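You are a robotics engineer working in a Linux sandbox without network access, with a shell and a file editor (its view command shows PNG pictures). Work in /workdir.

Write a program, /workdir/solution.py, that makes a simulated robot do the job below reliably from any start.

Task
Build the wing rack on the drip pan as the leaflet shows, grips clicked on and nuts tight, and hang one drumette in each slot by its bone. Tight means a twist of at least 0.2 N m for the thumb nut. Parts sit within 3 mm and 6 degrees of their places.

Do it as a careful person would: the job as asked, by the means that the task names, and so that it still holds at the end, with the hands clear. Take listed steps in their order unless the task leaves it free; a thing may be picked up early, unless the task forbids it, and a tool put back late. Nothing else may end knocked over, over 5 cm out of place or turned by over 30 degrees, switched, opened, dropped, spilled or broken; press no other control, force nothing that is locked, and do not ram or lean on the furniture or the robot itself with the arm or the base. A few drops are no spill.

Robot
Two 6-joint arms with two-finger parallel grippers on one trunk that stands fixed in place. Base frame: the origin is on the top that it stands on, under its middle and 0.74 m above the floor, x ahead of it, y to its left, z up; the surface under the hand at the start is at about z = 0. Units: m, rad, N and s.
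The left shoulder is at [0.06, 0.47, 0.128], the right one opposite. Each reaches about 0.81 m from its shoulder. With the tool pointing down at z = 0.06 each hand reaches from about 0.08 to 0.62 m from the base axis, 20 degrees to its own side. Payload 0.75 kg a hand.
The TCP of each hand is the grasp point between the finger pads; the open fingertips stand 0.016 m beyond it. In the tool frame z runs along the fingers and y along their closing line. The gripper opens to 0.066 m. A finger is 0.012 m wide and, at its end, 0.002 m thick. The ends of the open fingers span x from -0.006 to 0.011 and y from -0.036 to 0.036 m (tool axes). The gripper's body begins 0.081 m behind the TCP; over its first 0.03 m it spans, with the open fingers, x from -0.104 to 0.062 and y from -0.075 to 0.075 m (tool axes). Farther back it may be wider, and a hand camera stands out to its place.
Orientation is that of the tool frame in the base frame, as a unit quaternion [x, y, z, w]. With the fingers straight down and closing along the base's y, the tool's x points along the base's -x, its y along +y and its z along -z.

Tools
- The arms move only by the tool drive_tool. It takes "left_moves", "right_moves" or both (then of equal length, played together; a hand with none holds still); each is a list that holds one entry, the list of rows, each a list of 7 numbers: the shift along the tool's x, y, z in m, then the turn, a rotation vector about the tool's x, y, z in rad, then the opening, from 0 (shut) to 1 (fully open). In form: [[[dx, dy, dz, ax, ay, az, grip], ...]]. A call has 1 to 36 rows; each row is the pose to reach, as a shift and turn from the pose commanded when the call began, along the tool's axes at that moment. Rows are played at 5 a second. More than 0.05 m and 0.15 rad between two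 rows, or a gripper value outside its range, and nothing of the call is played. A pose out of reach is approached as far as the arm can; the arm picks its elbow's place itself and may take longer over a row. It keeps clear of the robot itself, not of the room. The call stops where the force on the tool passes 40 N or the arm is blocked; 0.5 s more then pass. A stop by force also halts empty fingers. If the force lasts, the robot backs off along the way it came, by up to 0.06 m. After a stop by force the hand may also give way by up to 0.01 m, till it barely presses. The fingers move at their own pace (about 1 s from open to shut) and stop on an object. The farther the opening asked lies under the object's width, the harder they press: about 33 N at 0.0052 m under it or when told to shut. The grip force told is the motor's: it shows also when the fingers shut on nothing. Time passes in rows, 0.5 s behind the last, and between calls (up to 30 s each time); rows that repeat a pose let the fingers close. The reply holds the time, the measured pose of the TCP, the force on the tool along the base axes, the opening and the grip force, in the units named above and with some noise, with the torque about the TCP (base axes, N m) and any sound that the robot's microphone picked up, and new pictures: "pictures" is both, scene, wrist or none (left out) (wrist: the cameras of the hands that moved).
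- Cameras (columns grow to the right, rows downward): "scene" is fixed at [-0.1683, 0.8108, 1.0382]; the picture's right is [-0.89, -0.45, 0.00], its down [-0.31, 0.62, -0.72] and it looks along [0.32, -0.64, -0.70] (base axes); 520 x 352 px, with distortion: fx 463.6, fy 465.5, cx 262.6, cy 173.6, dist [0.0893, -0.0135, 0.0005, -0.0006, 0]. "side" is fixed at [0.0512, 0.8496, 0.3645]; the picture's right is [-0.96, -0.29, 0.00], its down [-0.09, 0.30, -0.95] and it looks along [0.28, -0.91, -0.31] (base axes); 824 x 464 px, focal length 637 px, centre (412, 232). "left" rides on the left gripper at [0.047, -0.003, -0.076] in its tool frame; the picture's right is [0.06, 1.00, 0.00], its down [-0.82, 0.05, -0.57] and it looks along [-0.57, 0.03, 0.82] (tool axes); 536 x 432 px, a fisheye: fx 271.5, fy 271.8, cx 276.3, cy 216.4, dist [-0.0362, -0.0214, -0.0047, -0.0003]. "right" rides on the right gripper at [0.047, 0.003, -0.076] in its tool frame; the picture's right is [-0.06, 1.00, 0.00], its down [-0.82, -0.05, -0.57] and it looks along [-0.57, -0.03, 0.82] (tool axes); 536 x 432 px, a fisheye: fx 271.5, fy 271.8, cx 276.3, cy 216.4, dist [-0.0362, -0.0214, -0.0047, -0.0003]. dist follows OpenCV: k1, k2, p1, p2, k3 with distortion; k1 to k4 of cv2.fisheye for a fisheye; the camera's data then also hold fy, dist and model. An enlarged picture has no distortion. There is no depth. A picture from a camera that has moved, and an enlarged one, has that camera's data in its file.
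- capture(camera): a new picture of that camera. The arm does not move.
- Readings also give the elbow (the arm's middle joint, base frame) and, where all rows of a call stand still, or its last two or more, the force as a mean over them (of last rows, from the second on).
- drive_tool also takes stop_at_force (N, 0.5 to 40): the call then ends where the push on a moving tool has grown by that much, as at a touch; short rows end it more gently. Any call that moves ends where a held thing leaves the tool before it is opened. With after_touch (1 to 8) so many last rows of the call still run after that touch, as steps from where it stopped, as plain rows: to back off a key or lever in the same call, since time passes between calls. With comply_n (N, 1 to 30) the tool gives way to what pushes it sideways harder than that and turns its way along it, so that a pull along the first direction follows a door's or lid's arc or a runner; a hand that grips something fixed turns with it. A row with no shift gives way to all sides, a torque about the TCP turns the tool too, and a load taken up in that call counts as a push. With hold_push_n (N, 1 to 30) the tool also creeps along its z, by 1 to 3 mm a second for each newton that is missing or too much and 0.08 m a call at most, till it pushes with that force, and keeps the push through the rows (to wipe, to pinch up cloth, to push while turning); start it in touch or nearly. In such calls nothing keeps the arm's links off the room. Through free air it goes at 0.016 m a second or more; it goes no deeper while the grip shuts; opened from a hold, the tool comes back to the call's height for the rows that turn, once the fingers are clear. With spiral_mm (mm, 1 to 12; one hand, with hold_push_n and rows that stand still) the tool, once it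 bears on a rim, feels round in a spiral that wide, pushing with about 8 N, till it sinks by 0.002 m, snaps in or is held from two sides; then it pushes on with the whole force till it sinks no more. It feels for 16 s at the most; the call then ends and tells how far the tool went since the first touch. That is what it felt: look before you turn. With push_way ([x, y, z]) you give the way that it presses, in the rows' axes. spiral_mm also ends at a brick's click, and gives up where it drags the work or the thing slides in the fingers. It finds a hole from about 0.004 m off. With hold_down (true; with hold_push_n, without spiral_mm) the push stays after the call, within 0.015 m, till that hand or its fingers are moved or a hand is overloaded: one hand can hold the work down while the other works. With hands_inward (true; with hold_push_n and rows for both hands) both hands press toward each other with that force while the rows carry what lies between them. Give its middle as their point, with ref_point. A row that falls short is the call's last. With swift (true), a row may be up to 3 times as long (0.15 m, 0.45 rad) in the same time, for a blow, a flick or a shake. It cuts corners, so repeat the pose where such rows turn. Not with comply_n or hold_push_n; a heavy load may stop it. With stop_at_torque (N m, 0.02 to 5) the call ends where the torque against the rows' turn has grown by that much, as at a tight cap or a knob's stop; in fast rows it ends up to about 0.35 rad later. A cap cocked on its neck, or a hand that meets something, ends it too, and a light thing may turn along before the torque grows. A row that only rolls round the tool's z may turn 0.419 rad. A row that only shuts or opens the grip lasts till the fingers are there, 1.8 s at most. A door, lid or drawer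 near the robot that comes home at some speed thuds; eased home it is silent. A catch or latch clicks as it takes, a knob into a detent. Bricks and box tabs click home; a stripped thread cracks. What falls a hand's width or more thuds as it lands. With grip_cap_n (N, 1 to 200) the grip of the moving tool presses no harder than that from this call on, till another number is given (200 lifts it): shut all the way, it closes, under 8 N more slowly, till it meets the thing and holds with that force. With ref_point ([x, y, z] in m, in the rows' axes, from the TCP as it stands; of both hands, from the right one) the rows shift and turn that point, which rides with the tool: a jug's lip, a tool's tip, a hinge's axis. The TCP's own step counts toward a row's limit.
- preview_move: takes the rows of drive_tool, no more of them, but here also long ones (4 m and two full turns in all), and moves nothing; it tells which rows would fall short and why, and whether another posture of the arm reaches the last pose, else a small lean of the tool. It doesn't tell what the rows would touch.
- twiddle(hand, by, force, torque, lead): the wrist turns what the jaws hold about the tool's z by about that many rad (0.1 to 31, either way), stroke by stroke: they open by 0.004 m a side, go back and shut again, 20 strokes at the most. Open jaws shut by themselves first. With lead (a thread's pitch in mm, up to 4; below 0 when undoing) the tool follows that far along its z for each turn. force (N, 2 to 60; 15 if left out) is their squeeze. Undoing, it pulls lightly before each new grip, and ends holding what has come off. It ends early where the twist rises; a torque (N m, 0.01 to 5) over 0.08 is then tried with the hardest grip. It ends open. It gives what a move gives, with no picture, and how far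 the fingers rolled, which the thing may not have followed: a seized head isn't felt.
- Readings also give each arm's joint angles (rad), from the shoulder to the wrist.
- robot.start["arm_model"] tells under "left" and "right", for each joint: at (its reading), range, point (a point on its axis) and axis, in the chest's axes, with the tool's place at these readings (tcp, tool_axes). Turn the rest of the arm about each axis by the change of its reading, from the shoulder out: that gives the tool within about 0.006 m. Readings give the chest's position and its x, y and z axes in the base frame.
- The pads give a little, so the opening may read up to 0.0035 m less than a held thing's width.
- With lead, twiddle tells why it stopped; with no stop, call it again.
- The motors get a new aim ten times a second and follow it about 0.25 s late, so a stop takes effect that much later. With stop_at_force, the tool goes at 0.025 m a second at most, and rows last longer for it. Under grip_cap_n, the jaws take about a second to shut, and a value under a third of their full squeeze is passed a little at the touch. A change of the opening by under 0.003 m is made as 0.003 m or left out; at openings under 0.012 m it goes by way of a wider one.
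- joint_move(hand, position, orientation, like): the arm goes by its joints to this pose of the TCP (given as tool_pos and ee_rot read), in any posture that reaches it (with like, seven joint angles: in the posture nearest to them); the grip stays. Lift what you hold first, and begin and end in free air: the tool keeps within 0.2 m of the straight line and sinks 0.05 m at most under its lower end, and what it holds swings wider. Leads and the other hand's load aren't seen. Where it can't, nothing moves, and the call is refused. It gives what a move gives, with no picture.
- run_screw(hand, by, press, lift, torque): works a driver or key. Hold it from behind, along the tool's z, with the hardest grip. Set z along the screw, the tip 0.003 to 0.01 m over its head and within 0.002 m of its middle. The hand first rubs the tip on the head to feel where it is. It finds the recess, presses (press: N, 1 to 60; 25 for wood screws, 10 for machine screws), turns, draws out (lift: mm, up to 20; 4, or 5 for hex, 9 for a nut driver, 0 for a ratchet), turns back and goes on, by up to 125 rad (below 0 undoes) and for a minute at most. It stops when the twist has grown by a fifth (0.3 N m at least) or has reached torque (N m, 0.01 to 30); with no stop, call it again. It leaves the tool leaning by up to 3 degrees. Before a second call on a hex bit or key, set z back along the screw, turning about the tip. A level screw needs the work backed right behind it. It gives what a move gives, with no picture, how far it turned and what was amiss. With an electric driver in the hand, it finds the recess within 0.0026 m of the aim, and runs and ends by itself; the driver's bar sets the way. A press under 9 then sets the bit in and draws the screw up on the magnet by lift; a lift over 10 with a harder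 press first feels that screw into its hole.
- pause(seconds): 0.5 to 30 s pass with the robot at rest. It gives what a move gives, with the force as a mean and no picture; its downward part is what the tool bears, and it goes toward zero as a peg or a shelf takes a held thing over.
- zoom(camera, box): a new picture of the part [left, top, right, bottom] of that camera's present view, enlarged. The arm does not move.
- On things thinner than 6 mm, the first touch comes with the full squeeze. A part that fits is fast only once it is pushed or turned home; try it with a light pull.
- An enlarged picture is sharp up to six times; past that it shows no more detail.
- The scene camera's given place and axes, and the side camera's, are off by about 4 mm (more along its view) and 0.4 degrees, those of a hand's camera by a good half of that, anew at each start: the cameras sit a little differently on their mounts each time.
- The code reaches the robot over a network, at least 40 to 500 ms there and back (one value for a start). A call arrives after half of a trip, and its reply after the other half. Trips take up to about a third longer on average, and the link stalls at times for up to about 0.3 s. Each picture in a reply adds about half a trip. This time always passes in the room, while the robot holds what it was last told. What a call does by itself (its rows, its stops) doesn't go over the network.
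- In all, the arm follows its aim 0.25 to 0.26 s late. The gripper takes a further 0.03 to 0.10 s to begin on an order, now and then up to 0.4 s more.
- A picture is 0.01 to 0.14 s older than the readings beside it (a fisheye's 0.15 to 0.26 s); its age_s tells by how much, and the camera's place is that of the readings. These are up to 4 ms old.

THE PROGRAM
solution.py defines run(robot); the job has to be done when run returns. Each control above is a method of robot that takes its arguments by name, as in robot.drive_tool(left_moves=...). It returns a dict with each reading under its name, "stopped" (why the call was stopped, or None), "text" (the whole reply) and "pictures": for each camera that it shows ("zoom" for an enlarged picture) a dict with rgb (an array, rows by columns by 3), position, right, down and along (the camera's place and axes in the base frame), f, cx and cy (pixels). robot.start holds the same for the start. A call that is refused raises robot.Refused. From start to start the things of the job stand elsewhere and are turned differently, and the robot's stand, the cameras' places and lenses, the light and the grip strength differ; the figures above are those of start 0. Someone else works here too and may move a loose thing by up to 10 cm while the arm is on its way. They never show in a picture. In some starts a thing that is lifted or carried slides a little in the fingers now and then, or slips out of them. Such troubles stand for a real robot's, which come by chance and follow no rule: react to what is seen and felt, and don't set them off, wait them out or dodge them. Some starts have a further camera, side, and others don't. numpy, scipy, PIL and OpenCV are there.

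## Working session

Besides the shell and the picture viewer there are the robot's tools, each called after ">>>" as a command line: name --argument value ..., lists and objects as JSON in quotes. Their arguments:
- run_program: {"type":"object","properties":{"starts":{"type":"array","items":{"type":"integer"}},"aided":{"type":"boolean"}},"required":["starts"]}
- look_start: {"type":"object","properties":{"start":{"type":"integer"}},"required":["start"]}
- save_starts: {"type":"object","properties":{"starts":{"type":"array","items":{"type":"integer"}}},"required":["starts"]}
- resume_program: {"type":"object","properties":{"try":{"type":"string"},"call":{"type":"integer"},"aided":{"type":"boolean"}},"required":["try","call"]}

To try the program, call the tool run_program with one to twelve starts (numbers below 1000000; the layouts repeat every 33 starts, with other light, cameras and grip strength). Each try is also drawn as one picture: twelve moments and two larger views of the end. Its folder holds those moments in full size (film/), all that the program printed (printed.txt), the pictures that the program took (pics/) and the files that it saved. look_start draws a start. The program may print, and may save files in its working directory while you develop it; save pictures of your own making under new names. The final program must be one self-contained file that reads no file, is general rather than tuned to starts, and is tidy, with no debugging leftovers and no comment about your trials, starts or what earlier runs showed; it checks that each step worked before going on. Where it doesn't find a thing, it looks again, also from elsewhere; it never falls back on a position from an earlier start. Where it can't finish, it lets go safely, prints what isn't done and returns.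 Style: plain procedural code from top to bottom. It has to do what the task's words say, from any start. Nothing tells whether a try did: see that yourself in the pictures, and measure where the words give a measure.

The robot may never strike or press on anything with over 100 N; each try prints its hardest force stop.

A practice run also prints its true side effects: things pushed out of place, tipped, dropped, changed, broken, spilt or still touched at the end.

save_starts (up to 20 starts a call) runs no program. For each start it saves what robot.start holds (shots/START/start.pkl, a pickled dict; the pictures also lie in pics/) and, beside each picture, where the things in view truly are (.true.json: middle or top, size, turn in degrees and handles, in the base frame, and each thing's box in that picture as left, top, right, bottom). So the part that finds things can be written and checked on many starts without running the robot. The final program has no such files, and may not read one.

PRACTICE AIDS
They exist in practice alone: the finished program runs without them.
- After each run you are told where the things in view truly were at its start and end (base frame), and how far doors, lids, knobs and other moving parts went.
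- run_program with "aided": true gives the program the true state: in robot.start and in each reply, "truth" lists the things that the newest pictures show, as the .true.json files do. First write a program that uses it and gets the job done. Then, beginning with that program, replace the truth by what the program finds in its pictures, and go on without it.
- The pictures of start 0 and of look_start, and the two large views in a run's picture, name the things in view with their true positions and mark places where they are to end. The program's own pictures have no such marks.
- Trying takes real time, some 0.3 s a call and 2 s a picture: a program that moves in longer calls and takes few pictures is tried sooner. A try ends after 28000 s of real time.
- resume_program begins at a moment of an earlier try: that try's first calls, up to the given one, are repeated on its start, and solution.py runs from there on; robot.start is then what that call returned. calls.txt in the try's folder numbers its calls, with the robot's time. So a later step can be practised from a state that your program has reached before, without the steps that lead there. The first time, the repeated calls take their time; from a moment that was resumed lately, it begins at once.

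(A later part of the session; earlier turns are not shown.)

```bash
cd /workdir; cat src/70_job.py src/80_main.py
```

```text
# ---------------------------------------------------------------- fitting each kind

THREAD, THREAD_PITCH = 6 * MM, 1 * MM


def click_on(hand, grip, place):
    lower_into(hand, grip, place, 24, short=0.006)
    for force in (31, 37):
        if not grip["clicked"]:
            press(hand, force)


def set_in_ring(hand, cup, place):
    lower_into(hand, cup, place, 6, short=0.004)


def plug_in(hand, post, place):
    lower_into(hand, post, place, 12, short=0.022)


def lay_on_posts(hand, plate, place):
    lower_into(hand, plate, place, 5)


def start_on_stud(hand, nut, place):
    lower_into(hand, nut, place, 3, stop=THREAD)
    press(hand, 0)
    run_down(hand, nut, 30, 0.41, 10)


def run_down(hand, nut, angle, step, force):
    """Turn the held nut on its stud by about this angle, stroke by stroke. Tells whether it got snug."""
    grasp, place = nut["plan"]["grasp"], nut["plan"]["place"]
    pose = compose((pose_of(nut)[0], target("nut", place)[1]), grasp["pose"])
    height, width = max(off_target(nut, place)[2], 0), grasp["width"] + 0.012
    things = surroundings(hand, [one for one in THINGS if one["seat"]])
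    half = next((half for half in np.arange(1.4, 0.6, -0.1) if abs(roll_of(hand, pose)) + half < 2.95 and all(
        clearance(turned_by(pose, way * half), width, things) > 0.012 for way in (1, -1))), 0.6)
    for stroke in range(round(angle / (2 * half))):
        roll(hand, -2 * half if stroke else -half, width)
        move(hand, turned_by(raised(pose, -min(stroke * half / np.pi * THREAD_PITCH, height)), -half), 0.005)
        miss = settle(hand, 1.5 * MM, 3 * MM, roll=0.05)
        stopped = roll(hand, 2 * half, 0, step, grip_cap_n=force, stop_at_torque=0.2)
        note("   stroke", half, miss * 1000, (tool_pose(hand)[0] - aim_of(hand)[0]) * 1000, twist_on(hand), opening(hand) * 1000)
        if stopped:
            return "torque" in stopped
    return False


def twist_on(hand):
    return LINK["reading"][hand + "_wrist_torque"][2]


def twist_home(hand, friction, least):
    """Twist the held nut on in small steps. Tells whether it has twice withstood the least twist."""
    twists, stopped = [], None
    press(hand, 5)
    while len(twists) < 10 and sum(twist > 0.34 for twist in twists) < 2 and not stopped:
        stopped = roll(hand, 0.09, 0, 0.04)
        twists.append(twist_on(hand) - friction)
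    note("twists", np.array(twists) * 100, "friction", friction, opening(hand) * 1000)
    return sum(twist > least for twist in twists) >= 2


def hang(hand, drumette, place):
    """Slide the bone into its slot from the side."""
    def out(distance):
        return place[0] + [0, distance * np.sign(place[0][1]), 0], place[1]

    take_aim(hand, drumette, out(0.05), 0.07)
    for _ in range(2):
        bring(hand, drumette, out(0.05), 0.01, 0.015)
        bring(hand, drumette, out(0.028), 0.01, 0.01)
        settle(hand, 1.2 * MM, 2.5 * MM, neck_in_hand(drumette))
        if slide_home(hand, drumette, place, 0.01):
            return
    bring(hand, drumette, out(0.05), 0.01, 0.01)
    raise Trouble("the bone does not go into its slot")


def neck_in_hand(drumette):
    return drumette["value"][0] + drumette["value"][1][:, 2] * 0.064


def slide_home(hand, drumette, place, lift):
    """Slide the bone to the end of its slot and lower the knuckle as far as the fingers allow. Tells whether it is in."""
    bring(hand, drumette, place, lift, 0.006, rest=1)
    sight(drumette, place, [wide_view(hand), close_view(hand, outline_of(drumette, low=0.03), 40)], shift=2)
    note("hang in", off_target(drumette, place) * 1000, LINK["reading"][hand + "_ft_force"])
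    if norm(off_target(drumette, place)[:2]) > 0.008:
        return False
    goal = target("drumette", place)
    room = lowest_of(tool_for(drumette, goal), fingers_shape(29)) - goal[0][2] - KNUCKLE * MM
    bring(hand, drumette, place, max(0.0015 - room, 0.001), 0.004)
    settle(hand, 1.0 * MM, 2 * MM, neck_in_hand(drumette))
    note("hang down", off_target(drumette, place) * 1000, "room", room * 1000, LINK["reading"][hand + "_ft_force"])
    return True


def push_deeper(drumette):
    """Take a drumette that hangs short of its place by the top of its knuckle, and slide it home."""
    hand, grasp = drumette["plan"]["hand"], drumette["plan"]["grasp"]
    hover(hand, drumette, grasp)
    seize(hand, drumette, dict(grasp, pose=raised(grasp["pose"], 0.007)))
    rise(hand, 0.004, 0.003)
    drumette["pushed"] = True
    slide_home(hand, drumette, drumette["seat"], 0.004)
    let_go(hand)


def from_outside(pose):
    """The fingers close along the rack, and the hand's camera is on the side away from it."""
    pan = named("pan")[0]["value"]
    return (pose[1][:, 0] @ pan[1][:, 1]) * np.sign((pose[0] - pan[0]) @ pan[1][:, 1]) > 0.75


# per kind: how it is fitted, which tool poses suit that, and how high over its place it may be seen afterwards
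FITTING = dict(grip=(click_on, None, 1.5 * MM), cup=(set_in_ring, None, 2.5 * MM), post=(plug_in, None, 2.5 * MM),
               plate=(lay_on_posts, None, 2.5 * MM), nut=(start_on_stud, lambda pose: pose[1][0, 0] < -0.8, THREAD + 3 * MM),
               drumette=(hang, from_outside, 4 * MM))


# ---------------------------------------------------------------- the steps of the leaflet
# Each step makes one try from whatever state it meets, and tells whether its aim is reached.

def candidates(name, place):
    """The loose things that may go to this place, each found and looked at: those on the pan, the nearest, the rest."""
    loose = [thing for thing in named(name) if not thing["seat"]]
    for thing in loose:
        if thing["lost"] or thing["value"] is None or not (thing["inspected"] or inspect(thing)):
            find_again(thing)
    if name == "drumette":
        loose = sorted(loose, key=lambda thing: -thing["value"][0][1] * np.sign(place[0][1]))[:(len(loose) - 1) % 6 + 1]
    loose.sort(key=lambda thing: norm(thing["value"][0] - seat_pose(place)[0]))
    pos, rot = named("pan")[0]["value"]
    on_pan = [bool((np.abs((middle_of(thing) - pos) @ rot)[:2] < (0.16, 0.095)).all()) for thing in loose]
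    beside = [thing for thing, on in zip(loose, on_pan) if not on]
    return [thing for thing, on in zip(loose, on_pan) if on], beside[:2], beside[2:]


def first_moves(name, loose, place):
    """For these loose things, the first moves of the ways to the place. Such a move may end on a free spot."""
    def direct(thing, start):
        plan = plan_move(thing, start, goals, GRASPS[name], lift, FITTING[name][1])
        return plan and dict(plan, place=(place[0], named("pan")[0]["value"][1].T @ plan["goal"][1]))

    release, lift = raised(place, 0.008 if name == "drumette" else 0), DEPTH[name] + 0.006
    goals = [(seat_pose(turned_by(release, yaw * DEG)), 0) for yaw in SYMMETRY[name]]
    plans = [direct(thing, thing["value"]) for thing in loose]
    for thing in loose if all(not plan or plan["cost"] > 6 for plan in plans) else ():
        onward = [(spot, direct(thing, (spot, np.eye(3)))) for spot in free_spots(thing)]
        spots = [(spot, plan["cost"] + 2) for spot, plan in onward if plan]
        plans.append(plan_move(thing, thing["value"], resting_goals(thing, spots), SPARE_GRASPS[name], lift))
    if not any(plans):
        plans = [plan_move(thing, thing["value"], lying_goals(thing), SPARE_GRASPS[name], lift)
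                 for thing in loose if tilt_of(thing["value"][1]) > 60 * DEG]
    return [plan for plan in plans if plan]


def plan_route(name, place):
    """The easiest first move that brings a thing of this kind on its way to the place."""
    groups = candidates(name, place)
    for loose in groups:
        plans = first_moves(name, loose, place)
        if plans:
            plan = min(plans, key=lambda plan: plan["cost"]); note("plan", name, plan["hand"], "cost", plan["cost"], "open", plan["grasp"]["opening"] * 1000, "tool", plan["first"][1][:, 2] * 10, plan["last"][1][:, 2] * 10, "from", plan["thing"]["value"][0] * 1000, "to", plan["place"][0] * 1000 if plan["place"] else ("spot", plan["goal"][0] * 1000))
            return min(plans, key=lambda plan: plan["cost"])
    keep_state("noplan%d" % DEV["calls"])
    for thing in sum(groups, []):
        thing["inspected"] = False
    raise Trouble(f"no {name} can be taken hold of")


def sits_right(thing):
    """Whether a seated thing is seen where it belongs."""
    name, place = thing["name"], thing["seat"]
    look_at_place(thing)
    off, lean = off_target(thing, place), tilt_of(target(name, place)[1].T @ thing["value"][1])
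    if name == "drumette":
        off, lean = off + (thing["value"][1][:, 2] - UP) @ named("pan")[0]["value"][1] * 0.06, 0
    return norm(off[:2]) < (6 if thing["pushed"] else 3) * MM and off[2] < FITTING[name][2] and lean < 4.5 * DEG


def install(name, place):
    """Bring a thing of this kind to its place."""
    thing = occupant(name, place)
    if not thing:
        plan = plan_route(name, place)
        hand, thing = plan["hand"], plan["thing"]
        take(plan)
        rise(hand, DEPTH[name] + 0.006, 0.008)
        keep_state("holding")
        if not plan["place"]:
            put_away(hand, plan["goals"])
            thing["tried"].pop()
            return False
        FITTING[name][0](hand, thing, plan["place"])
        let_go(hand)
        if not thing["seat"]:
            raise lose(thing)
    if thing["clicked"] or sits_right(thing):
        return True
    if name == "drumette" and engaged(thing):
        push_deeper(thing)
    else:
        thing.update(seat=None, inspected=False)
    return False


def screw_down(place):
    """Start a nut on its stud, then with fresh grips turn it snug and tight."""
    snug, least = False, 0.27
    for _ in range(10):
        if not install("nut", place):
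            return False
        nut = occupant("nut", place)
        hand, down = nut["plan"]["hand"], off_target(nut, place)[2] < 3 * MM
        for angle in (-0.3, 0.3) if snug else ():
            roll(hand, angle, FULL_OPENING)
        friction = twist_on(hand)
        seize(hand, nut, nut["plan"]["grasp"])
        if snug:
            tight, snug, least = twist_home(hand, friction, least), False, max(least - 0.03, 0.21)
        else:
            tight, snug = False, run_down(hand, nut, 13, 0.12, 200)
        let_go(hand)
        if tight and down:
            return True
    return False


def working_place(pan):
    """The pose of the pan, near its present one, in which the arms reach all of the rack best."""
    pos, yaw = pan["value"][0], heading(pan)
    things = [(pose_of(one), one["shape"]) for one in THINGS if one["value"] is not None and one is not pan and not one["seat"]] + FIXTURES
    free = min(least_gap([(pan["value"], PAN_BULK)], things), 0.008)

    def worth(pose):
        far, near, middle = (pose[0] + pose[1] @ [x * MM, 0, 0.15] for x in (SOCKET_X, -SOCKET_X, 0))
        margins = [max(spare_reach(hand, (far, pointing_down(0))) - 0.006 * (hand == "left") for hand in HANDS),
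                   spare_reach("right", (far, pointing_down(90 * DEG, 25 * DEG))),
                   spare_reach("left", (middle, pointing_down(0, 20 * DEG))), norm(near[:2]) - 0.11]
        return min(*margins, 0.015) - 0.05 * abs(pose[0][1] - pos[1]) - 0.02 * abs(bearing(pose[1][:, 0]))

    poses = [(np.array([x, pos[1] + dy, 0]), spin(yaw + change)) for x in np.arange(0.225, 0.28, 0.005)
             for dy in np.arange(-0.06, 0.041, 0.005) for change in np.arange(-12, 13, 2) * DEG]
    for goal in sorted(poses, key=worth, reverse=True):
        way = [(pos + share * (goal[0] - pos), spin(yaw + share * (bearing(goal[1][:, 0]) - yaw))) for share in (1, 0.75, 0.5, 0.25)]
        if all(least_gap([(pose, PAN_BULK)], things) >= free - MM for pose in way):
            note("working place", goal[0] * 1000, bearing(goal[1][:, 0]) / DEG, worth(goal) * 1000, "from", pos * 1000, yaw / DEG)
            return goal
    raise Trouble("there is no room to draw the pan nearer")


def draw_pan_nearer():
    """Slide the pan by its ring to where both posts are in reach from straight above."""
    pan = named("pan")[0]
    goal = working_place(pan)
    plan = plan_move(pan, pan["value"], [(goal, 0)], GRASPS["pan"], 0.025)
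    if not plan:
        raise Trouble("the pan cannot be taken hold of")
    hand = plan["hand"]
    take(plan)
    for _ in range(4):
        miss, (pos, rot) = flat(goal[0] - pose_of(pan)[0]), aim_of(hand)
        note("slide", miss * 1000, (bearing(goal[1][:, 0]) - heading(pan)) / DEG)
        if norm(miss) > 2 * MM:
            move(hand, (pos + miss, spin(bearing(goal[1][:, 0]) - heading(pan)) @ rot), 0.006)
    pos, rot = tool_pose(hand)
    move(hand, (flat(pos) + aim_of(hand)[0] * UP, rot), 0.005)
    let_go(hand)
    set_thing(pan, (flat(pan["value"][0]), spin(heading(pan))), spread(1, 0.2, 2))
    rise(hand, 0.06)
    examine(hand, pan)
    return norm(pan["value"][0] - goal[0]) < 0.008


def steps():
    drumettes = [(f"{hand} drumette {k + 1}", seat((2.5 - k) * SLOT_PITCH, side_of(hand) * SLOT_SEAT, RACK_TOP - KNUCKLE))
                 for hand in HANDS for k in range(6)]
    return ([("finding the parts", survey)]
            + [(f"grip {k + 1}", install, "grip", seat(0, y, TAB_TOP)) for k, y in enumerate((-RIB_Y, RIB_Y))]
            + [("steam cup", install, "cup", seat(0, 0, PAN_FLOOR)), ("drawing the pan into reach", draw_pan_nearer)]
            + [(f"post {k + 1}", install, "post", seat(x, 0, PAN_FLOOR)) for k, x in enumerate((-SOCKET_X, SOCKET_X))]
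            + [("plate", install, "plate", seat(0, 0, PLATE_FOOT))]
            + [(f"nut {k + 1}", screw_down, seat(x, 0, RACK_TOP)) for k, x in enumerate((-SOCKET_X, SOCKET_X))]
            + [(label, install, "drumette", place) for label, place in drumettes]
            + [(f"last look at {label}", install, "drumette", place) for label, place in drumettes])
def recover():
    """After trouble: get the hands empty and clear, and know where the pan is."""
    call("pause", seconds=1)
    for hand in HANDS:
        thing = held_by(hand)
        if thing and (thing["name"] == "pan" or engaged(thing)):
            thing["lost"] = thing["name"] == "pan"
            let_go(hand)
        elif slipped_out(hand):
            lose(thing)
            let_go(hand)
        elif thing:
            press(hand, 0)
            rise(hand, 0.02, 0.008)
        elif clearance(aim_of(hand), opening(hand), surroundings(hand, alone=True)) < 0.01:
            set_grip(hand, opening(hand) + 0.008)
            rise(hand, 0.05)
    if named("pan")[0]["lost"]:
        find_pan()
    for hand in filter(held_by, HANDS):
        put_away(hand)


def accomplish(step, *details):
    """Try a step until it has worked. Tells whether it has."""
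    troubled = False
    for thing in THINGS:
        thing["tried"] = []
    for _ in range(10):
        try:
            if troubled:
                recover()
            troubled = False
            if step(*details):
                return True
        except (Trouble, ValueError) as trouble:
            print("Trouble:", trouble)
            note("TROUBLE", trouble)
            troubled = True
    return False


def stand_clear():
    recover()
    for hand in HANDS:
        park(hand)
    return True


def work_through(pending):
    for label, *step in list(pending):
        note("STEP", label)
        if not accomplish(*step):
            break
        pending.pop(0)
        JOB["done"] = label; keep_state(label.replace(" ", "_"))
    if not accomplish(stand_clear):
        print("The hands could not be drawn clear.")
    print("Not done: " + ", ".join(label for label, *_ in pending) if pending else "The rack is built and all twelve drumettes hang.")


def run(robot):
    set_up(robot)
    work_through(steps())
```

```bash
cd /workdir; cat src/30_vision.py; cat x.py
```

```text
# ---------------------------------------------------------------- fitting shapes to pictures

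SHAKE = spread(0.3, 0.4, 0.08, 0.12)   # what the calibrated arm model misses from one pose to the next


def make_view(hand, picture):
    """A picture with what is needed to compare it with the beliefs."""
    arm = ARM[hand]
    joints = {h: read_joints(h) for h in HANDS}
    joints[hand] = solve_joints(hand, compose(camera_pose(picture), inverse(arm["given_mount"])), joints[hand])
    lens = {key: picture[key] for key in arm["lens"] if key in picture}
    image = cv2.GaussianBlur(picture["rgb"].astype(np.float32), (0, 0), 0.7)
    return dict(hand=hand, lens=lens, image=image, joints=joints, opening={h: opening(h) for h in HANDS})


def locate(estimate, view, hand):
    """An estimate's pose when the view was taken, and a list of (estimate, twists) that move it."""
    if not hand:
        return estimate["value"], [(estimate, twists_of(estimate["value"][0], np.eye(3)))]
    offsets = ARM[hand]["offsets"]
    pos, rot, axes, points = forward(hand, view["joints"][hand] + offsets["value"])
    moves = [(offsets, jacobian(axes, points, np.zeros(3)))]
    if hand == view["hand"] and "shake" in view:
        moves.append((view["shake"], twists_of(pos, np.eye(3))))
        pos, rot = nudged((pos, rot), view["shake"]["value"])
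    pose = compose((pos, rot), estimate["value"])
    return pose, moves + [(estimate, twists_of(pose[0], rot))]


def eye(view):
    return locate(ARM[view["hand"]]["mount"], view, view["hand"])[0]


def project(view, points, camera=None):
    pos, rot = camera or eye(view)
    return to_pixels(view["lens"], (points - pos) @ rot)


def solids_of(thing, pose, shape):
    """A shape's solids in the base frame, as (thing, planes, middle, radius)."""
    found = []
    for planes, (middle, radius) in zip(shape["solids"], shape["balls"]):
        normals = planes[:, :3] @ pose[1].T
        found.append((thing, np.c_[normals, planes[:, 3] - normals @ pose[0]], pose[0] + pose[1] @ middle, radius))
    return found


def blockers(view):
    """The convex solids that may hide something in this view."""
    placed = [(thing, locate(thing, view, thing["hand"])[0], thing["shape"]) for thing in THINGS if thing["value"] is not None]
    for hand in HANDS:
        pose = forward(hand, view["joints"][hand] + ARM[hand]["offsets"]["value"])[:2]
        placed.append((None, pose, fingers_shape(round(view["opening"][hand] / MM))))
        if hand != view["hand"]:
            placed.append((None, pose, HAND_BODY))
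    return [solid for one in placed + [(None, *fixture) for fixture in FIXTURES] for solid in solids_of(*one)]


def hidden(points, camera, solids, owner=None):
    result = np.zeros(len(points), bool)
    if not solids:
        return result
    middles, radii = np.array([solid[2] for solid in solids]) - camera, np.array([solid[3] for solid in solids])
    near = (middles ** 2).sum(1) - (unit(points - camera) @ middles.T).clip(0) ** 2 < radii ** 2
    for k in np.flatnonzero(near.any(0)):
        (thing, planes), some = solids[k][:2], points[near[:, k]]
        outside = some @ planes[:, :3].T + planes[:, 3] + (0.5 * MM if owner and thing is owner else -0.7 * MM)
        rate = (camera - some) @ planes[:, :3].T
        at = -outside / np.where(np.abs(rate) < 1e-12, 1e-12, rate)
        enter = np.where(rate < 0, at, 0).max(1).clip(0, None)
        leave = np.where(rate >= 0, at, 1).min(1).clip(None, 1)
        result[near[:, k]] |= enter < leave
    return result


def in_picture(view, pixels, margin=4):
    height, width = view["image"].shape[:2]
    inside = ((pixels > margin) & (pixels < [width - 1 - margin, height - 1 - margin])).all(-1)
    if view["lens"].get("model") == "fisheye":
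        inside &= np.hypot(pixels[..., 0] - view["lens"]["cx"], pixels[..., 1] - view["lens"]["cy"]) < 255
    return inside


def expected_edges(view, thing, solids):
    """The edge points of a thing that should show: its own coordinates, pixels, normals and colour cues."""
    edges = thing["shape"]["edges"]
    pos, rot = locate(thing, view, thing["hand"])[0]
    camera = eye(view)
    sight = unit((camera[0] - pos) @ rot - edges[:, POINT])
    side, cap = (sight * edges[:, SIDE]).sum(1), (sight * edges[:, CAP]).sum(1)
    outline = side * cap < 0
    shows = np.where(edges[:, KIND] == SMOOTH, outline, np.maximum(side, cap) > 0.05)
    if view["lens"]["f"] < 400:
        shows &= edges[:, FINE] == 0
    edges, outline = edges[shows], outline[shows]
    outward = unit(np.cross(edges[:, ALONG], sight[shows])) * np.sign(cap[shows])[:, None]
    own = edges[:, POINT] + edges[:, [RADIUS]] * outward
    points = own @ rot.T + pos
    pixels = project(view, points, camera)
    along = project(view, points + 1e-4 * edges[:, ALONG] @ rot.T, camera) - pixels
    normals = unit(along[:, ::-1] * [-1, 1])
    away = project(view, points + 1e-4 * outward @ rot.T, camera) - pixels
    normals *= np.sign((away * normals).sum(1))[:, None]
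    keep = in_picture(view, pixels) & (np.abs((sight[shows] * edges[:, ALONG]).sum(1)) < 0.97)
    keep[keep] = ~hidden(points[keep], camera[0], solids, thing)
    cues = edges[:, CUE] * (outline | (edges[:, KIND] == MARKED))[:, None]
    return own[keep], pixels[keep], normals[keep], cues[keep]


def sample(image, pixels):
    pixels = pixels.astype(np.float32)
    return cv2.remap(image, pixels[..., 0], pixels[..., 1], cv2.INTER_LINEAR, borderMode=cv2.BORDER_REPLICATE)


def edge_peaks(view, pixels, normals, cues, span):
    """Strength and exact place of the edges found along each normal, within span pixels."""
    steps = np.arange(-span - 2, span + 3)
    line = pixels[:, None] + steps[None, :, None] * normals[:, None]
    along = (normals[:, ::-1] * [-1, 1])[:, None]
    profile = sum(sample(view["image"], line + k * along) for k in (-2.6, -1.3, 0, 1.3, 2.6)) / 5
    window = np.ones((1, 9), np.uint8)
    level = cv2.dilate(profile, window) + cv2.erode(profile, window) + 24
    slope = (profile[:, 2:] - profile[:, :-2]) / level[:, 1:-1]
    score = np.where(cues.any(1)[:, None], (slope * cues[:, None]).sum(2), np.sqrt((slope ** 2).mean(2)))
    before, here, after = score[:, :-2], score[:, 1:-1], score[:, 2:]
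    strength = np.where((here >= before) & (here > after) & (here > 0.012), here / (np.abs(here) + 0.04), 0)
    return strength, steps[2:-2] + np.clip(0.5 * (before - after) / (before - 2 * here + after - 1e-9), -0.5, 0.5)


def best_shift(slopes, strength, centre, weight):
    """Annealed random search for the step, in standard deviations, that lays most points on edges."""
    count, size = strength.shape
    _, gains, ways = np.linalg.svd(slopes / np.sqrt(count), full_matrices=False)
    used = max(1, min(10, int((gains > 0.4).sum())))
    gains, ways = gains[:used], ways[:used]
    moves, centre = (ways @ slopes.T).astype(np.float32), ways @ centre
    tries = centre + RANDOM.standard_normal((2400, used))
    tries[0] = 0
    width = max(1.0, norm(gains) / 3)
    for width in list(np.geomspace(width, 0.9, int(np.log(width / 0.9) * 4) + 3)) + [0.9]:
        table = np.zeros(strength.shape, np.float32)
        for k in range(-int(2.5 * width), int(2.5 * width) + 1):
            table = np.maximum(table, np.roll(strength, k, 1) * np.float32(np.exp(-0.5 * (k / width) ** 2)))
        table[:, [0, -1]] = 0
        at = np.clip((tries.astype(np.float32) @ moves + size / 2).astype(np.int32), 0, size - 1)
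        score = table.ravel()[at + np.arange(count) * size] @ weight - 0.5 * ((tries - centre) ** 2).sum(1)
        best = tries[np.argsort(-score)[:70]]
        scatter = RANDOM.standard_normal((70 * 13, used)) / np.sqrt(4 + used * (gains / width) ** 2)
        tries = np.vstack([best, np.repeat(best, 13, 0) + scatter * RANDOM.uniform(0.3, 1.5, (70 * 13, 1))])
    return best[0] @ ways


def compare(views, things, solids, columns):
    """For each view and thing: the expected edges, and how far each moves with every estimated number."""
    found = []
    for view, blocking in zip(views, solids):
        camera, camera_moves = locate(ARM[view["hand"]]["mount"], view, view["hand"])
        for number, thing in enumerate(things):
            own, pixels, normals, cues = expected_edges(view, thing, blocking)
            if not len(own):
                continue
            (pos, rot), moves = locate(thing, view, thing["hand"])
            points = own @ rot.T + pos
            rate = np.stack([((project(view, points + 1e-5 * axis, camera) - pixels) * normals).sum(1) * 1e5
                             for axis in np.eye(3)], 1)
            twists = np.zeros((6, len(BELIEF["cov"])))
            for sign, movers in ((1, moves), (-1, camera_moves)):
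                for estimate, twist in movers:
                    twists[:, estimate["index"]] += sign * twist
            slopes = np.c_[rate, np.cross(points, rate)] @ twists[:, columns]
            found.append(dict(view=view, number=number, pixels=pixels, normals=normals, cues=cues, slopes=slopes))
    return found


def match(views, things, need=np.inf):
    """Lay things on the edges in these views. The beliefs change only if each has its needed share of edges found.

    Returns for each thing that share, the number of edge points that should show, and its pose.
    """
    kept = len(BELIEF["estimates"]), len(BELIEF["cov"])
    shakes = {}
    for view in views:
        key = view["hand"], tuple(view["joints"][view["hand"]].round(3))
        view["shake"] = shakes[key] = shakes.get(key) or new_estimate(SHAKE, value=np.zeros(6))
    hands = sorted({view["hand"] for view in views} | {thing["hand"] for thing in things if thing["hand"]})
    active = list(things) + list(shakes.values()) + [ARM[hand][part] for hand in hands for part in ("offsets", "mount")]
    columns = np.concatenate([estimate["index"] for estimate in active])
    before = [estimate["value"] for estimate in active]
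    root = np.linalg.cholesky(BELIEF["cov"][np.ix_(columns, columns)])
    shift, information = np.zeros(len(columns)), np.eye(len(columns))
    shares, counts = np.zeros(len(things)), np.zeros(len(things))
    for width in (None, None, 2.0, 1.3, 1.0):
        if width != 1.3:
            solids = [blockers(view) for view in views]
        found = compare(views, things, solids, columns)
        if not found:
            break
        slopes = np.vstack([item["slopes"] for item in found]) @ root
        number = np.concatenate([np.full(len(item["pixels"]), item["number"]) for item in found])
        reach = np.percentile(np.linalg.norm(slopes, axis=1), 80)
        span = 5 if width else int(np.clip(3 * reach, 6, 70))
        peaks = [edge_peaks(item["view"], item["pixels"], item["normals"], item["cues"], span) for item in found]
        strength, place = (np.vstack(part) for part in zip(*peaks))
        counts = np.bincount(number, minlength=len(things))
        if width is None:
            weight = np.minimum(0.4, 50 / counts[number]).astype(np.float32)
            shift = shift + best_shift(slopes, strength, -shift, weight)
        else:
            step, rows = np.zeros(len(columns)), np.arange(len(slopes))
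            for _ in range(3):
                near = strength * np.exp(-0.5 * ((place - (slopes @ step)[:, None]) / width) ** 2)
                pick = near.argmax(1)
                weight = near[rows, pick] * np.minimum(2.0, 150 / counts[number])
                information = np.eye(len(columns)) + slopes.T @ (slopes * weight[:, None])
                step = np.linalg.solve(information, slopes.T @ (weight * place[rows, pick]) - shift)
            shift = shift + step
            shares = np.bincount(number, near[rows, pick], len(things)) / np.maximum(counts, 25)
        steps = np.split(root @ shift, np.cumsum([len(estimate["index"]) for estimate in active]))
        for estimate, value, step in zip(active, before, steps):
            estimate["value"] = nudged(value, step)
    results = [dict(share=share, count=count, pose=thing["value"]) for thing, share, count in zip(things, shares, counts)]
    for estimate, value in zip(active, before):
        estimate["value"] = value
    if (shares >= need).all():
        gain = np.linalg.solve(root, BELIEF["cov"][columns]).T
        for estimate in BELIEF["estimates"]:
            if estimate["value"] is not None:
                estimate["value"] = nudged(estimate["value"], gain[estimate["index"]] @ shift)
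        BELIEF["cov"] = BELIEF["cov"] - gain @ (np.eye(len(columns)) - np.linalg.inv(information)) @ gain.T
    for view in views:
        del view["shake"]
    del BELIEF["estimates"][kept[0]:]
    BELIEF["cov"] = BELIEF["cov"][:kept[1], :kept[1]].copy()
    return results


def need_of(thing):
    return 0.29 if thing["name"] == "drumette" else 0.38


def fit(views, things, need=None):
    """Tells whether all the things were found where they are believed to be; if so, the beliefs are made exact."""
    needs = np.array([need or need_of(thing) for thing in things])
    return all(result["share"] >= least for result, least in zip(match(views, things, needs), needs))


def fit_best(views, things, guesses, sure=1.0, need=None):
    """Fit with that guess (pose, sigma) for the first thing which shows best. The first guess is the likeliest.

    No more are tried if one of the first two has a sure share of its edges found.
    """
    thing, tried = things[0], []
    for pose, sigma in guesses if len(guesses) > 1 else ():
        set_thing(thing, pose, sigma, thing["hand"])
        result = match(views, things)[0]
        tried.append(dict(result, guess=(result["pose"] if tried else pose, sigma),
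                          evidence=(result["share"] - (0.29 if tried else 0.25)) * result["count"]))
        if len(tried) == 2 and max(one["share"] for one in tried) > sure:
            break
    best = max(tried, key=lambda one: (one["share"] > (need or need_of(thing)), one["evidence"]), default=dict(guess=guesses[0]))
    if tried: note("best", thing["name"], [one is best for one in tried].index(True), "of", len(tried), "first", tried[0]["share"], round(tried[0]["evidence"]), "top", [(k, float(round(tried[k]["share"], 2)), round(tried[k]["evidence"])) for k in np.argsort([-one["evidence"] for one in tried])[:3].tolist()])
    set_thing(thing, *best["guess"], thing["hand"])
    if fit(views, things, need):
        return True
    set_thing(thing, *guesses[0], thing["hand"])
    return False
INJ = dict(left=None, rng=None, p={})
_take0, _follow0, _let_go0, _set_up0 = take, follow, let_go, set_up
P_ASSEMBLY, P_DRUMETTE, SHARE = 0.5, 0.5, 0.6


def set_up(robot):
    _set_up0(robot)
    INJ["rng"] = np.random.default_rng(int(abs(sum(robot.start["left_tool_pos"]) * 1e4)) + int(robot.start["pictures"]["scene"]["rgb"].sum()) % 100000)
    INJ["assembly"] = INJ["rng"].random() < SHARE


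def take(plan):
    _take0(plan)
    thing = plan["thing"]
    p = 0 if thing["name"] == "pan" else P_DRUMETTE if thing["name"] == "drumette" else P_ASSEMBLY * INJ["assembly"]
    INJ["left"] = None
    if "dropped" not in thing:
        thing["dropped"] = INJ["rng"].random() < p
        if thing["dropped"]:
            INJ["left"] = int(INJ["rng"].integers(3, 46))


def let_go(hand):
    INJ["left"] = None
    _let_go0(hand)


def follow(hand, poses, rest=0):
    thing = held_by(hand)
    if thing and INJ["left"] is not None:
        n, INJ["left"] = INJ["left"], INJ["left"] - len(poses)
        if INJ["left"] <= 0:
            INJ["left"] = None
            _follow0(hand, poses[:n])
            note("DROP", thing["name"], pose_of(thing)[0] * 1000, "on pan", (pose_of(thing)[0] - named("pan")[0]["value"][0]) @ named("pan")[0]["value"][1] * 1000)
            ARM[hand]["grip"] = min((opening(hand) + 0.012) / FULL_OPENING, 1)
            _follow0(hand, (poses[n:] + poses[-1:] * 2)[:2], 1)
            try:
                set_grip(hand, 0)
            except Trouble:
                pass
            take_stock(hand)
            raise Trouble("injected drop")
    _follow0(hand, poses, rest)


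def accomplish(step, *details):
    troubled = False
    for thing in THINGS:
        thing["tried"] = []
    failures = 0
    for _ in range(10):
        try:
            if troubled:
                recover()
            troubled = False
            if step(*details):
                return True
        except (Trouble, ValueError) as trouble:
            note("TROUBLE", trouble)
            troubled = True
            failures += 1 + ("not to be seen" in str(trouble)) + ("taken hold" in str(trouble))
            if failures > 5:
                break
    return False


def work_through(pending):
    for label, *step in list(pending):
        if label.startswith("last"):
            break
        if label.startswith("nut"):
            step = [install, "nut", step[1]]
        note("STEP", label)
        if not accomplish(*step):
            print("FAILED", label)
            note("FAILED", label)
            bad = [t for t in named("drumette") if not t["seat"] and (t["lost"] or t["value"] is None or tilt_of(t["value"][1]) > 0.5)]
            if "drumette" not in label or not bad:
                break
            accomplish(stand_clear)
            THINGS[:] = [t for t in THINGS if t is not bad[0]]
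            if not bad[0]["lost"] and bad[0]["value"] is not None:
                FIXTURES.append((bad[0]["value"], bad[0]["shape"]))
        JOB["done"] = label; keep_state(label.replace(" ", "_"))
    accomplish(stand_clear)
```

```bash
cd /workdir; cat src/90_dev.py; cat lg.sh; cat dv.py; cat fv.py; ls runs/039_start188 | head -30
```

```text
# ---------------------------------------------------------------- development only
import pickle, traceback, os, time as _time, copy as _copy
np.set_printoptions(precision=1, suppress=True, linewidth=200)
DEV = dict(n=0, calls=0, log=None, t0=0)
JOB = dict(done=None)


def note(*a):
    if DEV["log"] is None:
        DEV["log"] = open("log.txt", "w")
    print("%4d %6.1f" % (DEV["calls"], LINK["reading"]["time"]), *["%.2f" % x if isinstance(x, (float, np.floating)) else x for x in a], file=DEV["log"], flush=True)


def keep_state(name):
    shapes = {id(s): k for k, s in SHAPES.items()}
    saved = [(t, t["shape"]) for t in THINGS]
    for t, s in saved:
        t["shape"] = shapes.get(id(s), s)
    pickle.dump((ARM, BELIEF, THINGS, DEV["calls"], {k: v for k, v in LINK["reading"].items() if k not in ("pictures", "arm_model")}, FIXTURES, globals().get("JOB")), open("state_%s.pkl" % name, "wb"))
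    for t, s in saved:
        t["shape"] = s
    note("state", name)


def take_state(data):
    a, b, c, DEV["calls"], reading, f, job = data
    ARM.clear(); ARM.update(a); BELIEF.clear(); BELIEF.update(b); THINGS[:] = c; FIXTURES[:] = f
    LINK["reading"] = reading
    if job is not None:
        JOB.clear(); JOB.update(job)
    for t in THINGS:
        if isinstance(t["shape"], str) or "corners" not in t["shape"]:
            t["shape"] = SHAPES[t["name"]]
        for k, v in dict(plan=None, home=t["value"], inspected=t["name"] not in ("grip", "cup", "nut"), lost=False, tried=[], width=0.0, clicked=False, pushed=False).items():
            t.setdefault(k, v)
    for k, (pose, shape) in enumerate(FIXTURES):
        if "corners" not in shape:
            shape["corners"] = shape["bulk"]


def resume(robot):
    import glob
    LINK["robot"] = robot
    found = []
    for log in sorted(glob.glob("/workdir/runs/*/log.txt"))[::-1]:
        for l in open(log):
            w = l.split()
            if len(w) == 4 and w[2] == "state" and w[3] not in ("holding", "end") and -0.11 < robot.start["time"] - float(w[1]) < 2.5:
                data = pickle.load(open(log[:-7] + "state_%s.pkl" % w[3], "rb"))
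                if "left_tool_pos" not in robot.start or max(np.abs(np.array(data[4][h + "_tool_pos"]) - robot.start[h + "_tool_pos"]).max() for h in HANDS) < 0.002:
                    found.append((log, w[3], data))
    print("resuming", [f[:2] for f in found][:3])
    take_state(found[0][2])
    labels = [s[0] for s in steps()]
    done = JOB.get("done")
    return steps()[labels.index(done) + 1 if isinstance(done, str) else 1:]


_call, _match, _make_view, _run = call, match, make_view, run


def call(control, **arguments):
    reply = _call(control, **arguments)
    DEV["calls"] += 1
    if "left_tool_pos" in reply:
        extra = [l for l in reply["text"].split("\n") if l and not l.startswith(("left_", "right_", "chest", "time")) and "joints allow" not in l]
        if extra or reply["stopped"]:
            note("  *", control, reply["stopped"], " | ".join(extra)[:400])
    with open("replies.pkl", "ab") as f:
        pickle.dump((DEV["calls"], control, arguments, {k: v for k, v in reply.items() if k != "pictures"}, {h: _copy.deepcopy({k: ARM[h].get(k) for k in ("joints", "command", "way", "bias")}) for h in HANDS}), f)
    return reply


def make_view(hand, picture):
    view = _make_view(hand, picture)
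    DEV["n"] += 1
    view["n"] = DEV["n"]
    pickle.dump(dict(view, image=cv2.imencode(".png", picture["rgb"])[1]), open("view_%03d.pkl" % DEV["n"], "wb"))
    return view


def overlay(view, things, text=""):
    image = np.ascontiguousarray(view["image"][..., ::-1]).clip(0, 255).astype(np.uint8)
    solids = blockers(view)
    for t in things:
        if t["value"] is not None:
            for u in expected_edges(view, t, solids)[1]:
                cv2.circle(image, tuple(int(x) for x in u * 16), 12, (0, 255, 0), -1, cv2.LINE_AA, 4)
    cv2.putText(image, str(text), (3, 16), 0, 0.5, (255, 255, 0), 1)
    return image


def match(views, things, need=np.inf):
    if DEV.get("offline") or np.isinf(need).all():
        return _match(views, things, need)
    DEV["f"] = DEV.get("f", 0) + 1
    name = "%03d_%d" % (views[-1]["n"] if views else 0, DEV["f"])
    saved = DEV["log"]; DEV["log"] = open(os.devnull, "w"); keep_state("fit" + name); DEV["log"] = saved
    pickle.dump(([v["n"] for v in views], [[t is x for x in THINGS].index(True) for t in things], need), open("args_fit%s.pkl" % name, "wb"))
    before = [t["value"] for t in things]
    results = _match(views, things, need)
    shares = np.array([r["share"] for r in results])
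    note("fit", name, " ".join("%s %.2f d%s r%s" % (t["name"], s, (t["value"][0] - b[0]) * 1000, turn_vector(t["value"][1] @ b[1].T) / DEG) for t, s, b in zip(things, shares, before)), "" if (shares >= need).all() else "REJECTED")
    for v in views:
        cv2.imwrite("fit_%s_%03d.jpg" % (name, v["n"]), overlay(v, things, name + " " + " ".join("%s %.2f" % (t["name"], s) for t, s in zip(things, shares))))
    return results


def run(robot):
    t0 = _time.time()
    try:
        work_through(resume(robot)) if robot.start["time"] > 1 else _run(robot)
    except Exception:
        print(traceback.format_exc()[-900:])
        note(traceback.format_exc())
    note("end", "real", _time.time() - t0, "cpu", _time.process_time(), "rss", __import__("resource").getrusage(0).ru_maxrss // 1000)
    keep_state("end")
#!/bin/bash
# lg.sh run from to [width]: compact log
awk -v a=$2 -v b=$3 '$1+0>=a && $1+0<=b && $1 ~ /^[0-9]+$/' runs/$1*/log.txt | grep -v -e " state " -e " either " -e " stroke " | sed -e 's/  */ /g' -e 's/\[ /[/g' -e 's/ \]/]/g' -e "s/'//g" | cut -c1-${4:-170}
import pickle,glob,copy,time,sys,os,json
for f in sorted(glob.glob('/workdir/src/*.py')): exec(compile(open(f).read(),f,'exec'))
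np.set_printoptions(precision=2,suppress=True,linewidth=200)
from mont import mont
DEV['offline']=True; DEV['log']=sys.stdout; make_view=_make_view
class Fake: pass
def rundir(run): return glob.glob(f'/workdir/runs/{run}*')[0] if not os.path.isdir(f'/workdir/runs/{run}') else f'/workdir/runs/{run}'
def state(run,name): take_state(pickle.load(open(f'{rundir(run)}/state_{name}.pkl','rb')))
def view_of(run,n):
    v=pickle.load(open(f'{rundir(run)}/view_{n:03d}.pkl','rb')); v['image']=cv2.GaussianBlur(cv2.imdecode(v['image'],1).astype(np.float32),(0,0),0.7); return v
def fit_case(run,name):
    name=os.path.basename(glob.glob(f'{rundir(run)}/args_fit{name}*')[0])[8:-4]
    state(run,'fit'+name); a,b,need=pickle.load(open(f'{rundir(run)}/args_fit{name}.pkl','rb')); return [view_of(run,n) for n in a],[THINGS[k] for k in b],need
def replies(run):
    f=open(f'{rundir(run)}/replies.pkl','rb'); out=[]
    while True:
        try: out.append(pickle.load(f))
        except EOFError: return out
def bgr(view): return np.ascontiguousarray(view['image'][...,::-1]).clip(0,255).astype(np.uint8)
def draw(view,things,sc=1,text=''):
    I=cv2.resize(bgr(view),None,fx=sc,fy=sc,interpolation=cv2.INTER_CUBIC); B=blockers(view)
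    for t in things:
        if t['value'] is None: continue
        for u in expected_edges(view,t,B)[1]: cv2.circle(I,tuple(int(x) for x in ((u+.5)*sc-.5)*16),14,(0,255,0),-1,cv2.LINE_AA,4)
    cv2.putText(I,str(text),(3,16),0,0.5,(255,255,0),1); return I
import sys,glob,cv2
from mont import mont
# fv.py run cols scale name...   (montage of the fit overlays)
run=glob.glob(f'/workdir/runs/{sys.argv[1]}*')[0]
fs=[f for n in sys.argv[4:] for f in sorted(glob.glob(f'{run}/fit_{n}*.jpg'))]
def sq(I):
    s=536/max(I.shape[:2]); return cv2.resize(I,None,fx=s,fy=s) if s!=1 else I
mont([sq(cv2.imread(f)) for f in fs],int(sys.argv[2]),'/workdir/v/a.png',float(sys.argv[3])); print([f.split('/')[-1] for f in fs])
args_fit001_1.pkl
args_fit002_2.pkl
args_fit003_3.pkl
args_fit004_4.pkl
args_fit005_5.pkl
args_fit006_30.pkl
args_fit006_31.pkl
args_fit006_46.pkl
args_fit006_6.pkl
args_fit007_7.pkl
args_fit008_8.pkl
args_fit009_38.pkl
args_fit009_39.pkl
args_fit009_9.pkl
args_fit010_10.pkl
args_fit010_41.pkl
args_fit010_42.pkl
args_fit010_47.pkl
args_fit011_11.pkl
args_fit011_48.pkl
args_fit012_12.pkl
args_fit013_13.pkl
args_fit014_14.pkl
args_fit014_45.pkl
args_fit015_15.pkl
args_fit016_16.pkl
args_fit016_40.pkl
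args_fit016_43.pkl
args_fit016_49.pkl
args_fit017_17.pkl
```

```bash
cd /workdir; grep -n "STEP" runs/039_start188/log.txt; ./lg.sh 039_start188 100 400 200 | grep -v " best " | tail -70
```

```text
1:   0    0.0 STEP finding the parts
59:  62  111.5 STEP grip 1
80:  93  207.2 STEP grip 2
130: 194  424.8 STEP steam cup
 114 249.2 sighting grip 0.95 0.74 278 [335.8 7.7 15.1] lean [61.8 1. -0.]
 119 262.2 fit 040_56 grip 0.66 d[0. -0. -0.] r[0. -0. -0.] 
 119 262.2 inspected grip True [338.1 -8.8 14.] lean [-90.2 -1.4 0.] low 4.91
 119 262.2 plan grip right cost 23.64 open 32.00 tool [0. -0. -10.] [7.7 0.1 -6.4] from [338.1 -8.8 14.] to (spot, array([269.4, -28.5, 9.9]))
 121 280.6 fit 041_57 grip 0.68 d[0.6 0.2 0.8] r[0.8 0.1 0.1] 
 138 305.1 take grip miss [-0. -1.9 -2.9] width 19.80 force 33.20 moved [-0.5 2.1 2.9]
 139 306.8 put away grip 9.98 [261.6 -25.8 28.1] tool [7.7 0.1 -6.4]
 140 312.7 TROUBLE the grip slipped out of the fingers
 148 324.9 sighting grip 0.93 0.75 365 [339.8 -36.1 11.9] lean [-86. 0.9 0.]
 154 343.3 fit 045_58 grip 0.79 d[-0. -0. 0.] r[-0. -0. 0.] 
 154 343.3 inspected grip True [338.7 -36.8 14.1] lean [-89.7 0.8 0.] low 5.07
 154 343.3 plan grip right cost 12.04 open 32.00 tool [0. 0.1 -10.] [-7.7 0.1 -6.4] from [338.7 -36.8 14.1] to (spot, array([280.2, -28.6, 9.8]))
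 156 351.0 fit 046_59 grip 0.78 d[0. 0.5 -1.2] r[0.1 -0.1 -0.1] 
 160 356.9 take grip miss [0.5 0.7 1.4] width 16.30 force 33.00 moved [-1.2 -0.2 -1.7]
 161 358.6 put away grip 11.37 [284.7 -46.1 25.5] tool [-7.7 0.1 -6.4]
 163 364.7 fit 047_60 grip 0.79 d[-1.2 0.5 1.3] r[0.1 0.2 -0.1] 
 163 364.7 put away grip 11.15 [286. -47.4 25.9] tool [-7.7 0.1 -6.4]
 168 371.7 low 3.06 [-1.6, 0.1, 10.0]
 176 385.3 fit 049_61 grip 0.69 d[11.3 -1.6 2.] r[0. 0.1 0.3] 
 176 385.3 inspected grip True [286. -31.3 5.1] lean [0. 0.1 -0.] low 5.04
 176 385.3 plan grip left cost 2.47 open 34.00 tool [-0. 0. -10.] [-0. 0. -10.] from [286. -31.3 5.1] to [0. 98. 15.6]
 179 397.4 fit 050_62 grip 0.56 d[0.1 -1.2 -0.4] r[0.3 0.3 0.4] 
 183 403.4 take grip miss [0.5 -0.1 -0.6] width 16.50 force 33.40 moved [-0.5 0. -0.9]
 187 411.3 fit 052_63 pan 0.69 d[0.6 -4.9 0.] r[-0. -0. 0.1] 
 187 411.3 fit 052_64 grip 0.54 d[-0.4 1.3 -0.4] r[-1.7 -1.1 -0.1] pan 0.69 d[0. -0.1 0.] r[-0. -0. 0.] 
 189 415.7 enter grip miss [-0. -0. 1.4] off [-0.2 0. 7.4] depth 10.90 turn [-0.2 0. 0.3]
 190 416.8 sink [0.1 -0.1 3.2]
 191 419.1 * drive_tool None heard: snap
 191 419.1 home grip off [0.3 0.1 -0.2] [1.6, -3.3, 25.6]
 194 424.8 STEP steam cup
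 199 438.7 fit 054_65 cup 0.64 d[-2.5 0.1 -0.6] r[-0. 0.1 0.] 
 199 438.7 inspected cup True [179.3 -567.1 1.4] lean [-0. 0.1 0.] low 1.37
 199 438.7 plan cup right cost 1.04 open 62.00 tool [-0. -0. -10.] [-0. 0. -10.] from [179.3 -567.1 1.4] to [0. 0. 4.]
 200 445.1 * drive_tool None right hand out of reach, approached as far as the arm can: row 24 (row 24: the arm would meet the robots body; short by 0.003 m and 0.0 rad)
 201 445.1 fit 055_66 cup 0.57 d[-0.1 0.1 -0.6] r[-0.2 -0.3 0.3] 
 202 446.4 * drive_tool None right hand out of reach, approached as far as the arm can: row 1 (row 1: the arm would meet the robots body; short by 0.007 m and 0.0 rad)
 203 447.3 * drive_tool None right hand out of reach, approached as far as the arm can: row 1 (row 1: the arm would meet the robots body; short by 0.012 m and 0.017 rad)
 211 455.9 * drive_tool None right hand out of reach, approached as far as the arm can: row 1 (row 1: the arm would meet the robots body; short by 0.004 m and 0.0 rad)
 212 456.8 TROUBLE the right hand did not get to where it was sent
 213 458.4 plan cup right cost 1.69 open 62.00 tool [-1.5 0.8 -9.9] [0. -1.7 -9.9] from [179.3 -567. 0.8] to [0. 0. 4.]
 215 461.1 fit 056_67 cup 0.60 d[0.5 0.1 0.3] r[-0.2 0. -0.] 
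 220 468.9 take cup miss [0.6 -0.6 0.8] width 43.70 force 33.20 moved [-1.5 1.2 -1.5]
 222 472.0 DROP cup [182.4 -567.4 100.1] on pan [-174.5 -490.4 101.3]
 224 474.8 TROUBLE injected drop
 231 487.2 * drive_tool None right hand out of reach, approached as far as the arm can: row 16 (row 16: joint 1 at its end (1 is at the shoulder); short by 0.006 m and 0.0 rad)
 232 487.2 sighting cup 0.39 0.47 127 [198.9 -558. 0.4] lean [-0.8 -3.1 0.]
 232 487.2 sighting cup 0.29 0.59 87 [275.5 -468. 28.] lean [99.8 0.3 -0.]
 236 502.6 fit 060_68 cup 0.57 d[0.5 3.2 -0.4] r[-0.2 0.1 0.] 
 236 502.6 inspected cup True [198.6 -554.7 1.6] lean [-0.2 0.1 0.] low 1.48
 236 502.6 plan cup right cost 0.61 open 62.00 tool [-0. -0. -10.] [-0. 0. -10.] from [198.6 -554.7 1.6] to [0. 0. 4.]
 238 508.9 fit 061_69 cup 0.59 d[-0.3 0.2 -0.3] r[-0.3 -0.2 0.1] 
 256 530.3 take cup miss [3.2 0.3 -27.6] width 62.00 force 0.10 moved [-1.4 -0. 26.4]
 258 533.1 TROUBLE a cup is not where it was
 261 538.0 TROUBLE the right hand did not get to where it was sent
 266 543.5 sighting cup 0.37 0.44 291 [197. -556.3 2.4] lean [2.8 1.7 -0.]
 266 543.5 sighting cup 0.32 0.55 150 [278.3 -467. 23.7] lean [99.3 0.3 -0.]
 266 543.5 sighting cup 0.31 0.60 178 [300. -468. 31.4] lean [98.3 2.1 -0.]
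 270 555.4 fit 065_70 cup 0.57 d[1.3 2.3 -0.5] r[-0.3 0.2 0.] 
 270 555.4 inspected cup True [198.8 -554.7 1.5] lean [-0.3 0.2 0.] low 1.42
 270 555.4 plan cup right cost 1.79 open 62.00 tool [-1.6 -0.8 -9.8] [0. -1.7 -9.9] from [198.8 -554.7 1.5] to [0. 0. 4.]
 272 563.6 fit 066_71 cup 0.62 d[-0.1 -0.4 -0.] r[0.1 0. -0.] 
 273 565.3 * drive_tool None right hand out of reach, approached as far as the arm can: row 3 (row 3: the arm would meet the robots body; short by 0.005 m and 0.0 rad)
 274 566.1 * drive_tool None right hand out of reach, approached as far as the arm can: row 1 (row 1: the arm would meet the robots body; short by 0.008 m and 0.017 rad)
 275 567.0 * drive_tool None right hand out of reach, approached as far as the arm can: row 1 (row 1: the arm would meet the robots body; short by 0.005 m and 0.017 rad)
 282 574.5 * drive_tool None right hand out of reach, approached as far as the arm can: row 1 (row 1: the arm would meet the robots body; short by 0.004 m and 0.0 rad)
 290 583.2 take cup miss [3.3 -0.5 -29.] width 62.00 force 0.10 moved [-1.8 -0.9 28.5]
 292 586.0 TROUBLE a cup is not where it was
 295 591.7 TROUBLE the right hand did not get to where it was sent
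 295 591.7 FAILED steam cup
 297 595.5 end real 978.40 cpu 76.71 rss 379
```

```bash
cd /workdir; grep -n "STEP" runs/039_start193/log.txt | tail -3; n=$(grep "STEP nut 1" runs/039_start193/log.txt | awk '{print $1}'); ./lg.sh 039_start193 $((n-8)) 900 260 | grep -v " best " | head -50
```

```text
189: 255  541.7 STEP post 2
221: 320  656.5 STEP plate
239: 356  719.6 STEP nut 1
 348 707.1 sink [-0.5 -0.1 1.5]
 349 708.3 sink [-0.1 -0.6 1.3]
 350 709.5 home plate off [-0.1 -0.5 1.3] [-0.2, -0.6, 7.9]
 356 719.6 fit 080_89 plate 0.61 d[-0.6 0.5 0.4] r[-0.2 -0.4 0.3] 
 356 719.6 seated plate [-0.6 0.5 0.4] lean [-0.2 -0.4 0.3]
 356 719.6 STEP nut 1
 361 732.5 fit 082_90 nut 0.49 d[-0.7 0.4 1.4] r[0.4 -0. 0.] 
 361 732.5 inspected nut True [497.8 -81.4 6.5] lean [0.4 -0. 0.] low 6.48
 362 743.4 * drive_tool None right hand out of reach, approached as far as the arm can: row 34 (row 34: the arm would meet the robots body; short by 0.009 m and 0.0 rad)
 363 744.4 * drive_tool None right hand out of reach, approached as far as the arm can: row 1 (row 1: the arm would meet the robots body; short by 0.004 m and 0.0 rad)
 365 752.2 * drive_tool None right hand out of reach, approached as far as the arm can: row 31 (row 31: joint 1 at its end (1 is at the shoulder); short by 0.004 m and 0.14 rad)
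 366 753.9 * drive_tool None right hand out of reach, approached as far as the arm can: row 4 (row 4: joint 1 at its end (1 is at the shoulder); short by 0.008 m and 0.017 rad)
 367 755.0 TROUBLE the right hand did not get to where it was sent
 369 762.1 * drive_tool None right hand out of reach, approached as far as the arm can: row 21 (row 21: the arm would meet the robots body; short by 0.001 m and 0.07 rad)
 370 763.3 TROUBLE the right hand did not get to where it was sent
 372 766.3 * drive_tool None right hand out of reach, approached as far as the arm can: row 1 (row 1: the arm would meet the robots body; short by 0.007 m and 0.105 rad)
 373 767.5 TROUBLE the right hand did not get to where it was sent
 375 770.5 * drive_tool None right hand out of reach, approached as far as the arm can: row 1 (row 1: the arm would meet the robots body; short by 0.007 m and 0.105 rad)
 376 771.7 TROUBLE the right hand did not get to where it was sent
 378 774.8 * drive_tool None right hand out of reach, approached as far as the arm can: row 1 (row 1: the arm would meet the robots body; short by 0.007 m and 0.087 rad)
 379 775.9 TROUBLE the right hand did not get to where it was sent
 381 778.9 * drive_tool None right hand out of reach, approached as far as the arm can: row 1 (row 1: the arm would meet the robots body; short by 0.008 m and 0.105 rad)
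 382 780.0 TROUBLE the right hand did not get to where it was sent
 382 780.0 FAILED nut 1
 385 791.4 end real 1264.47 cpu 76.38 rss 393
```

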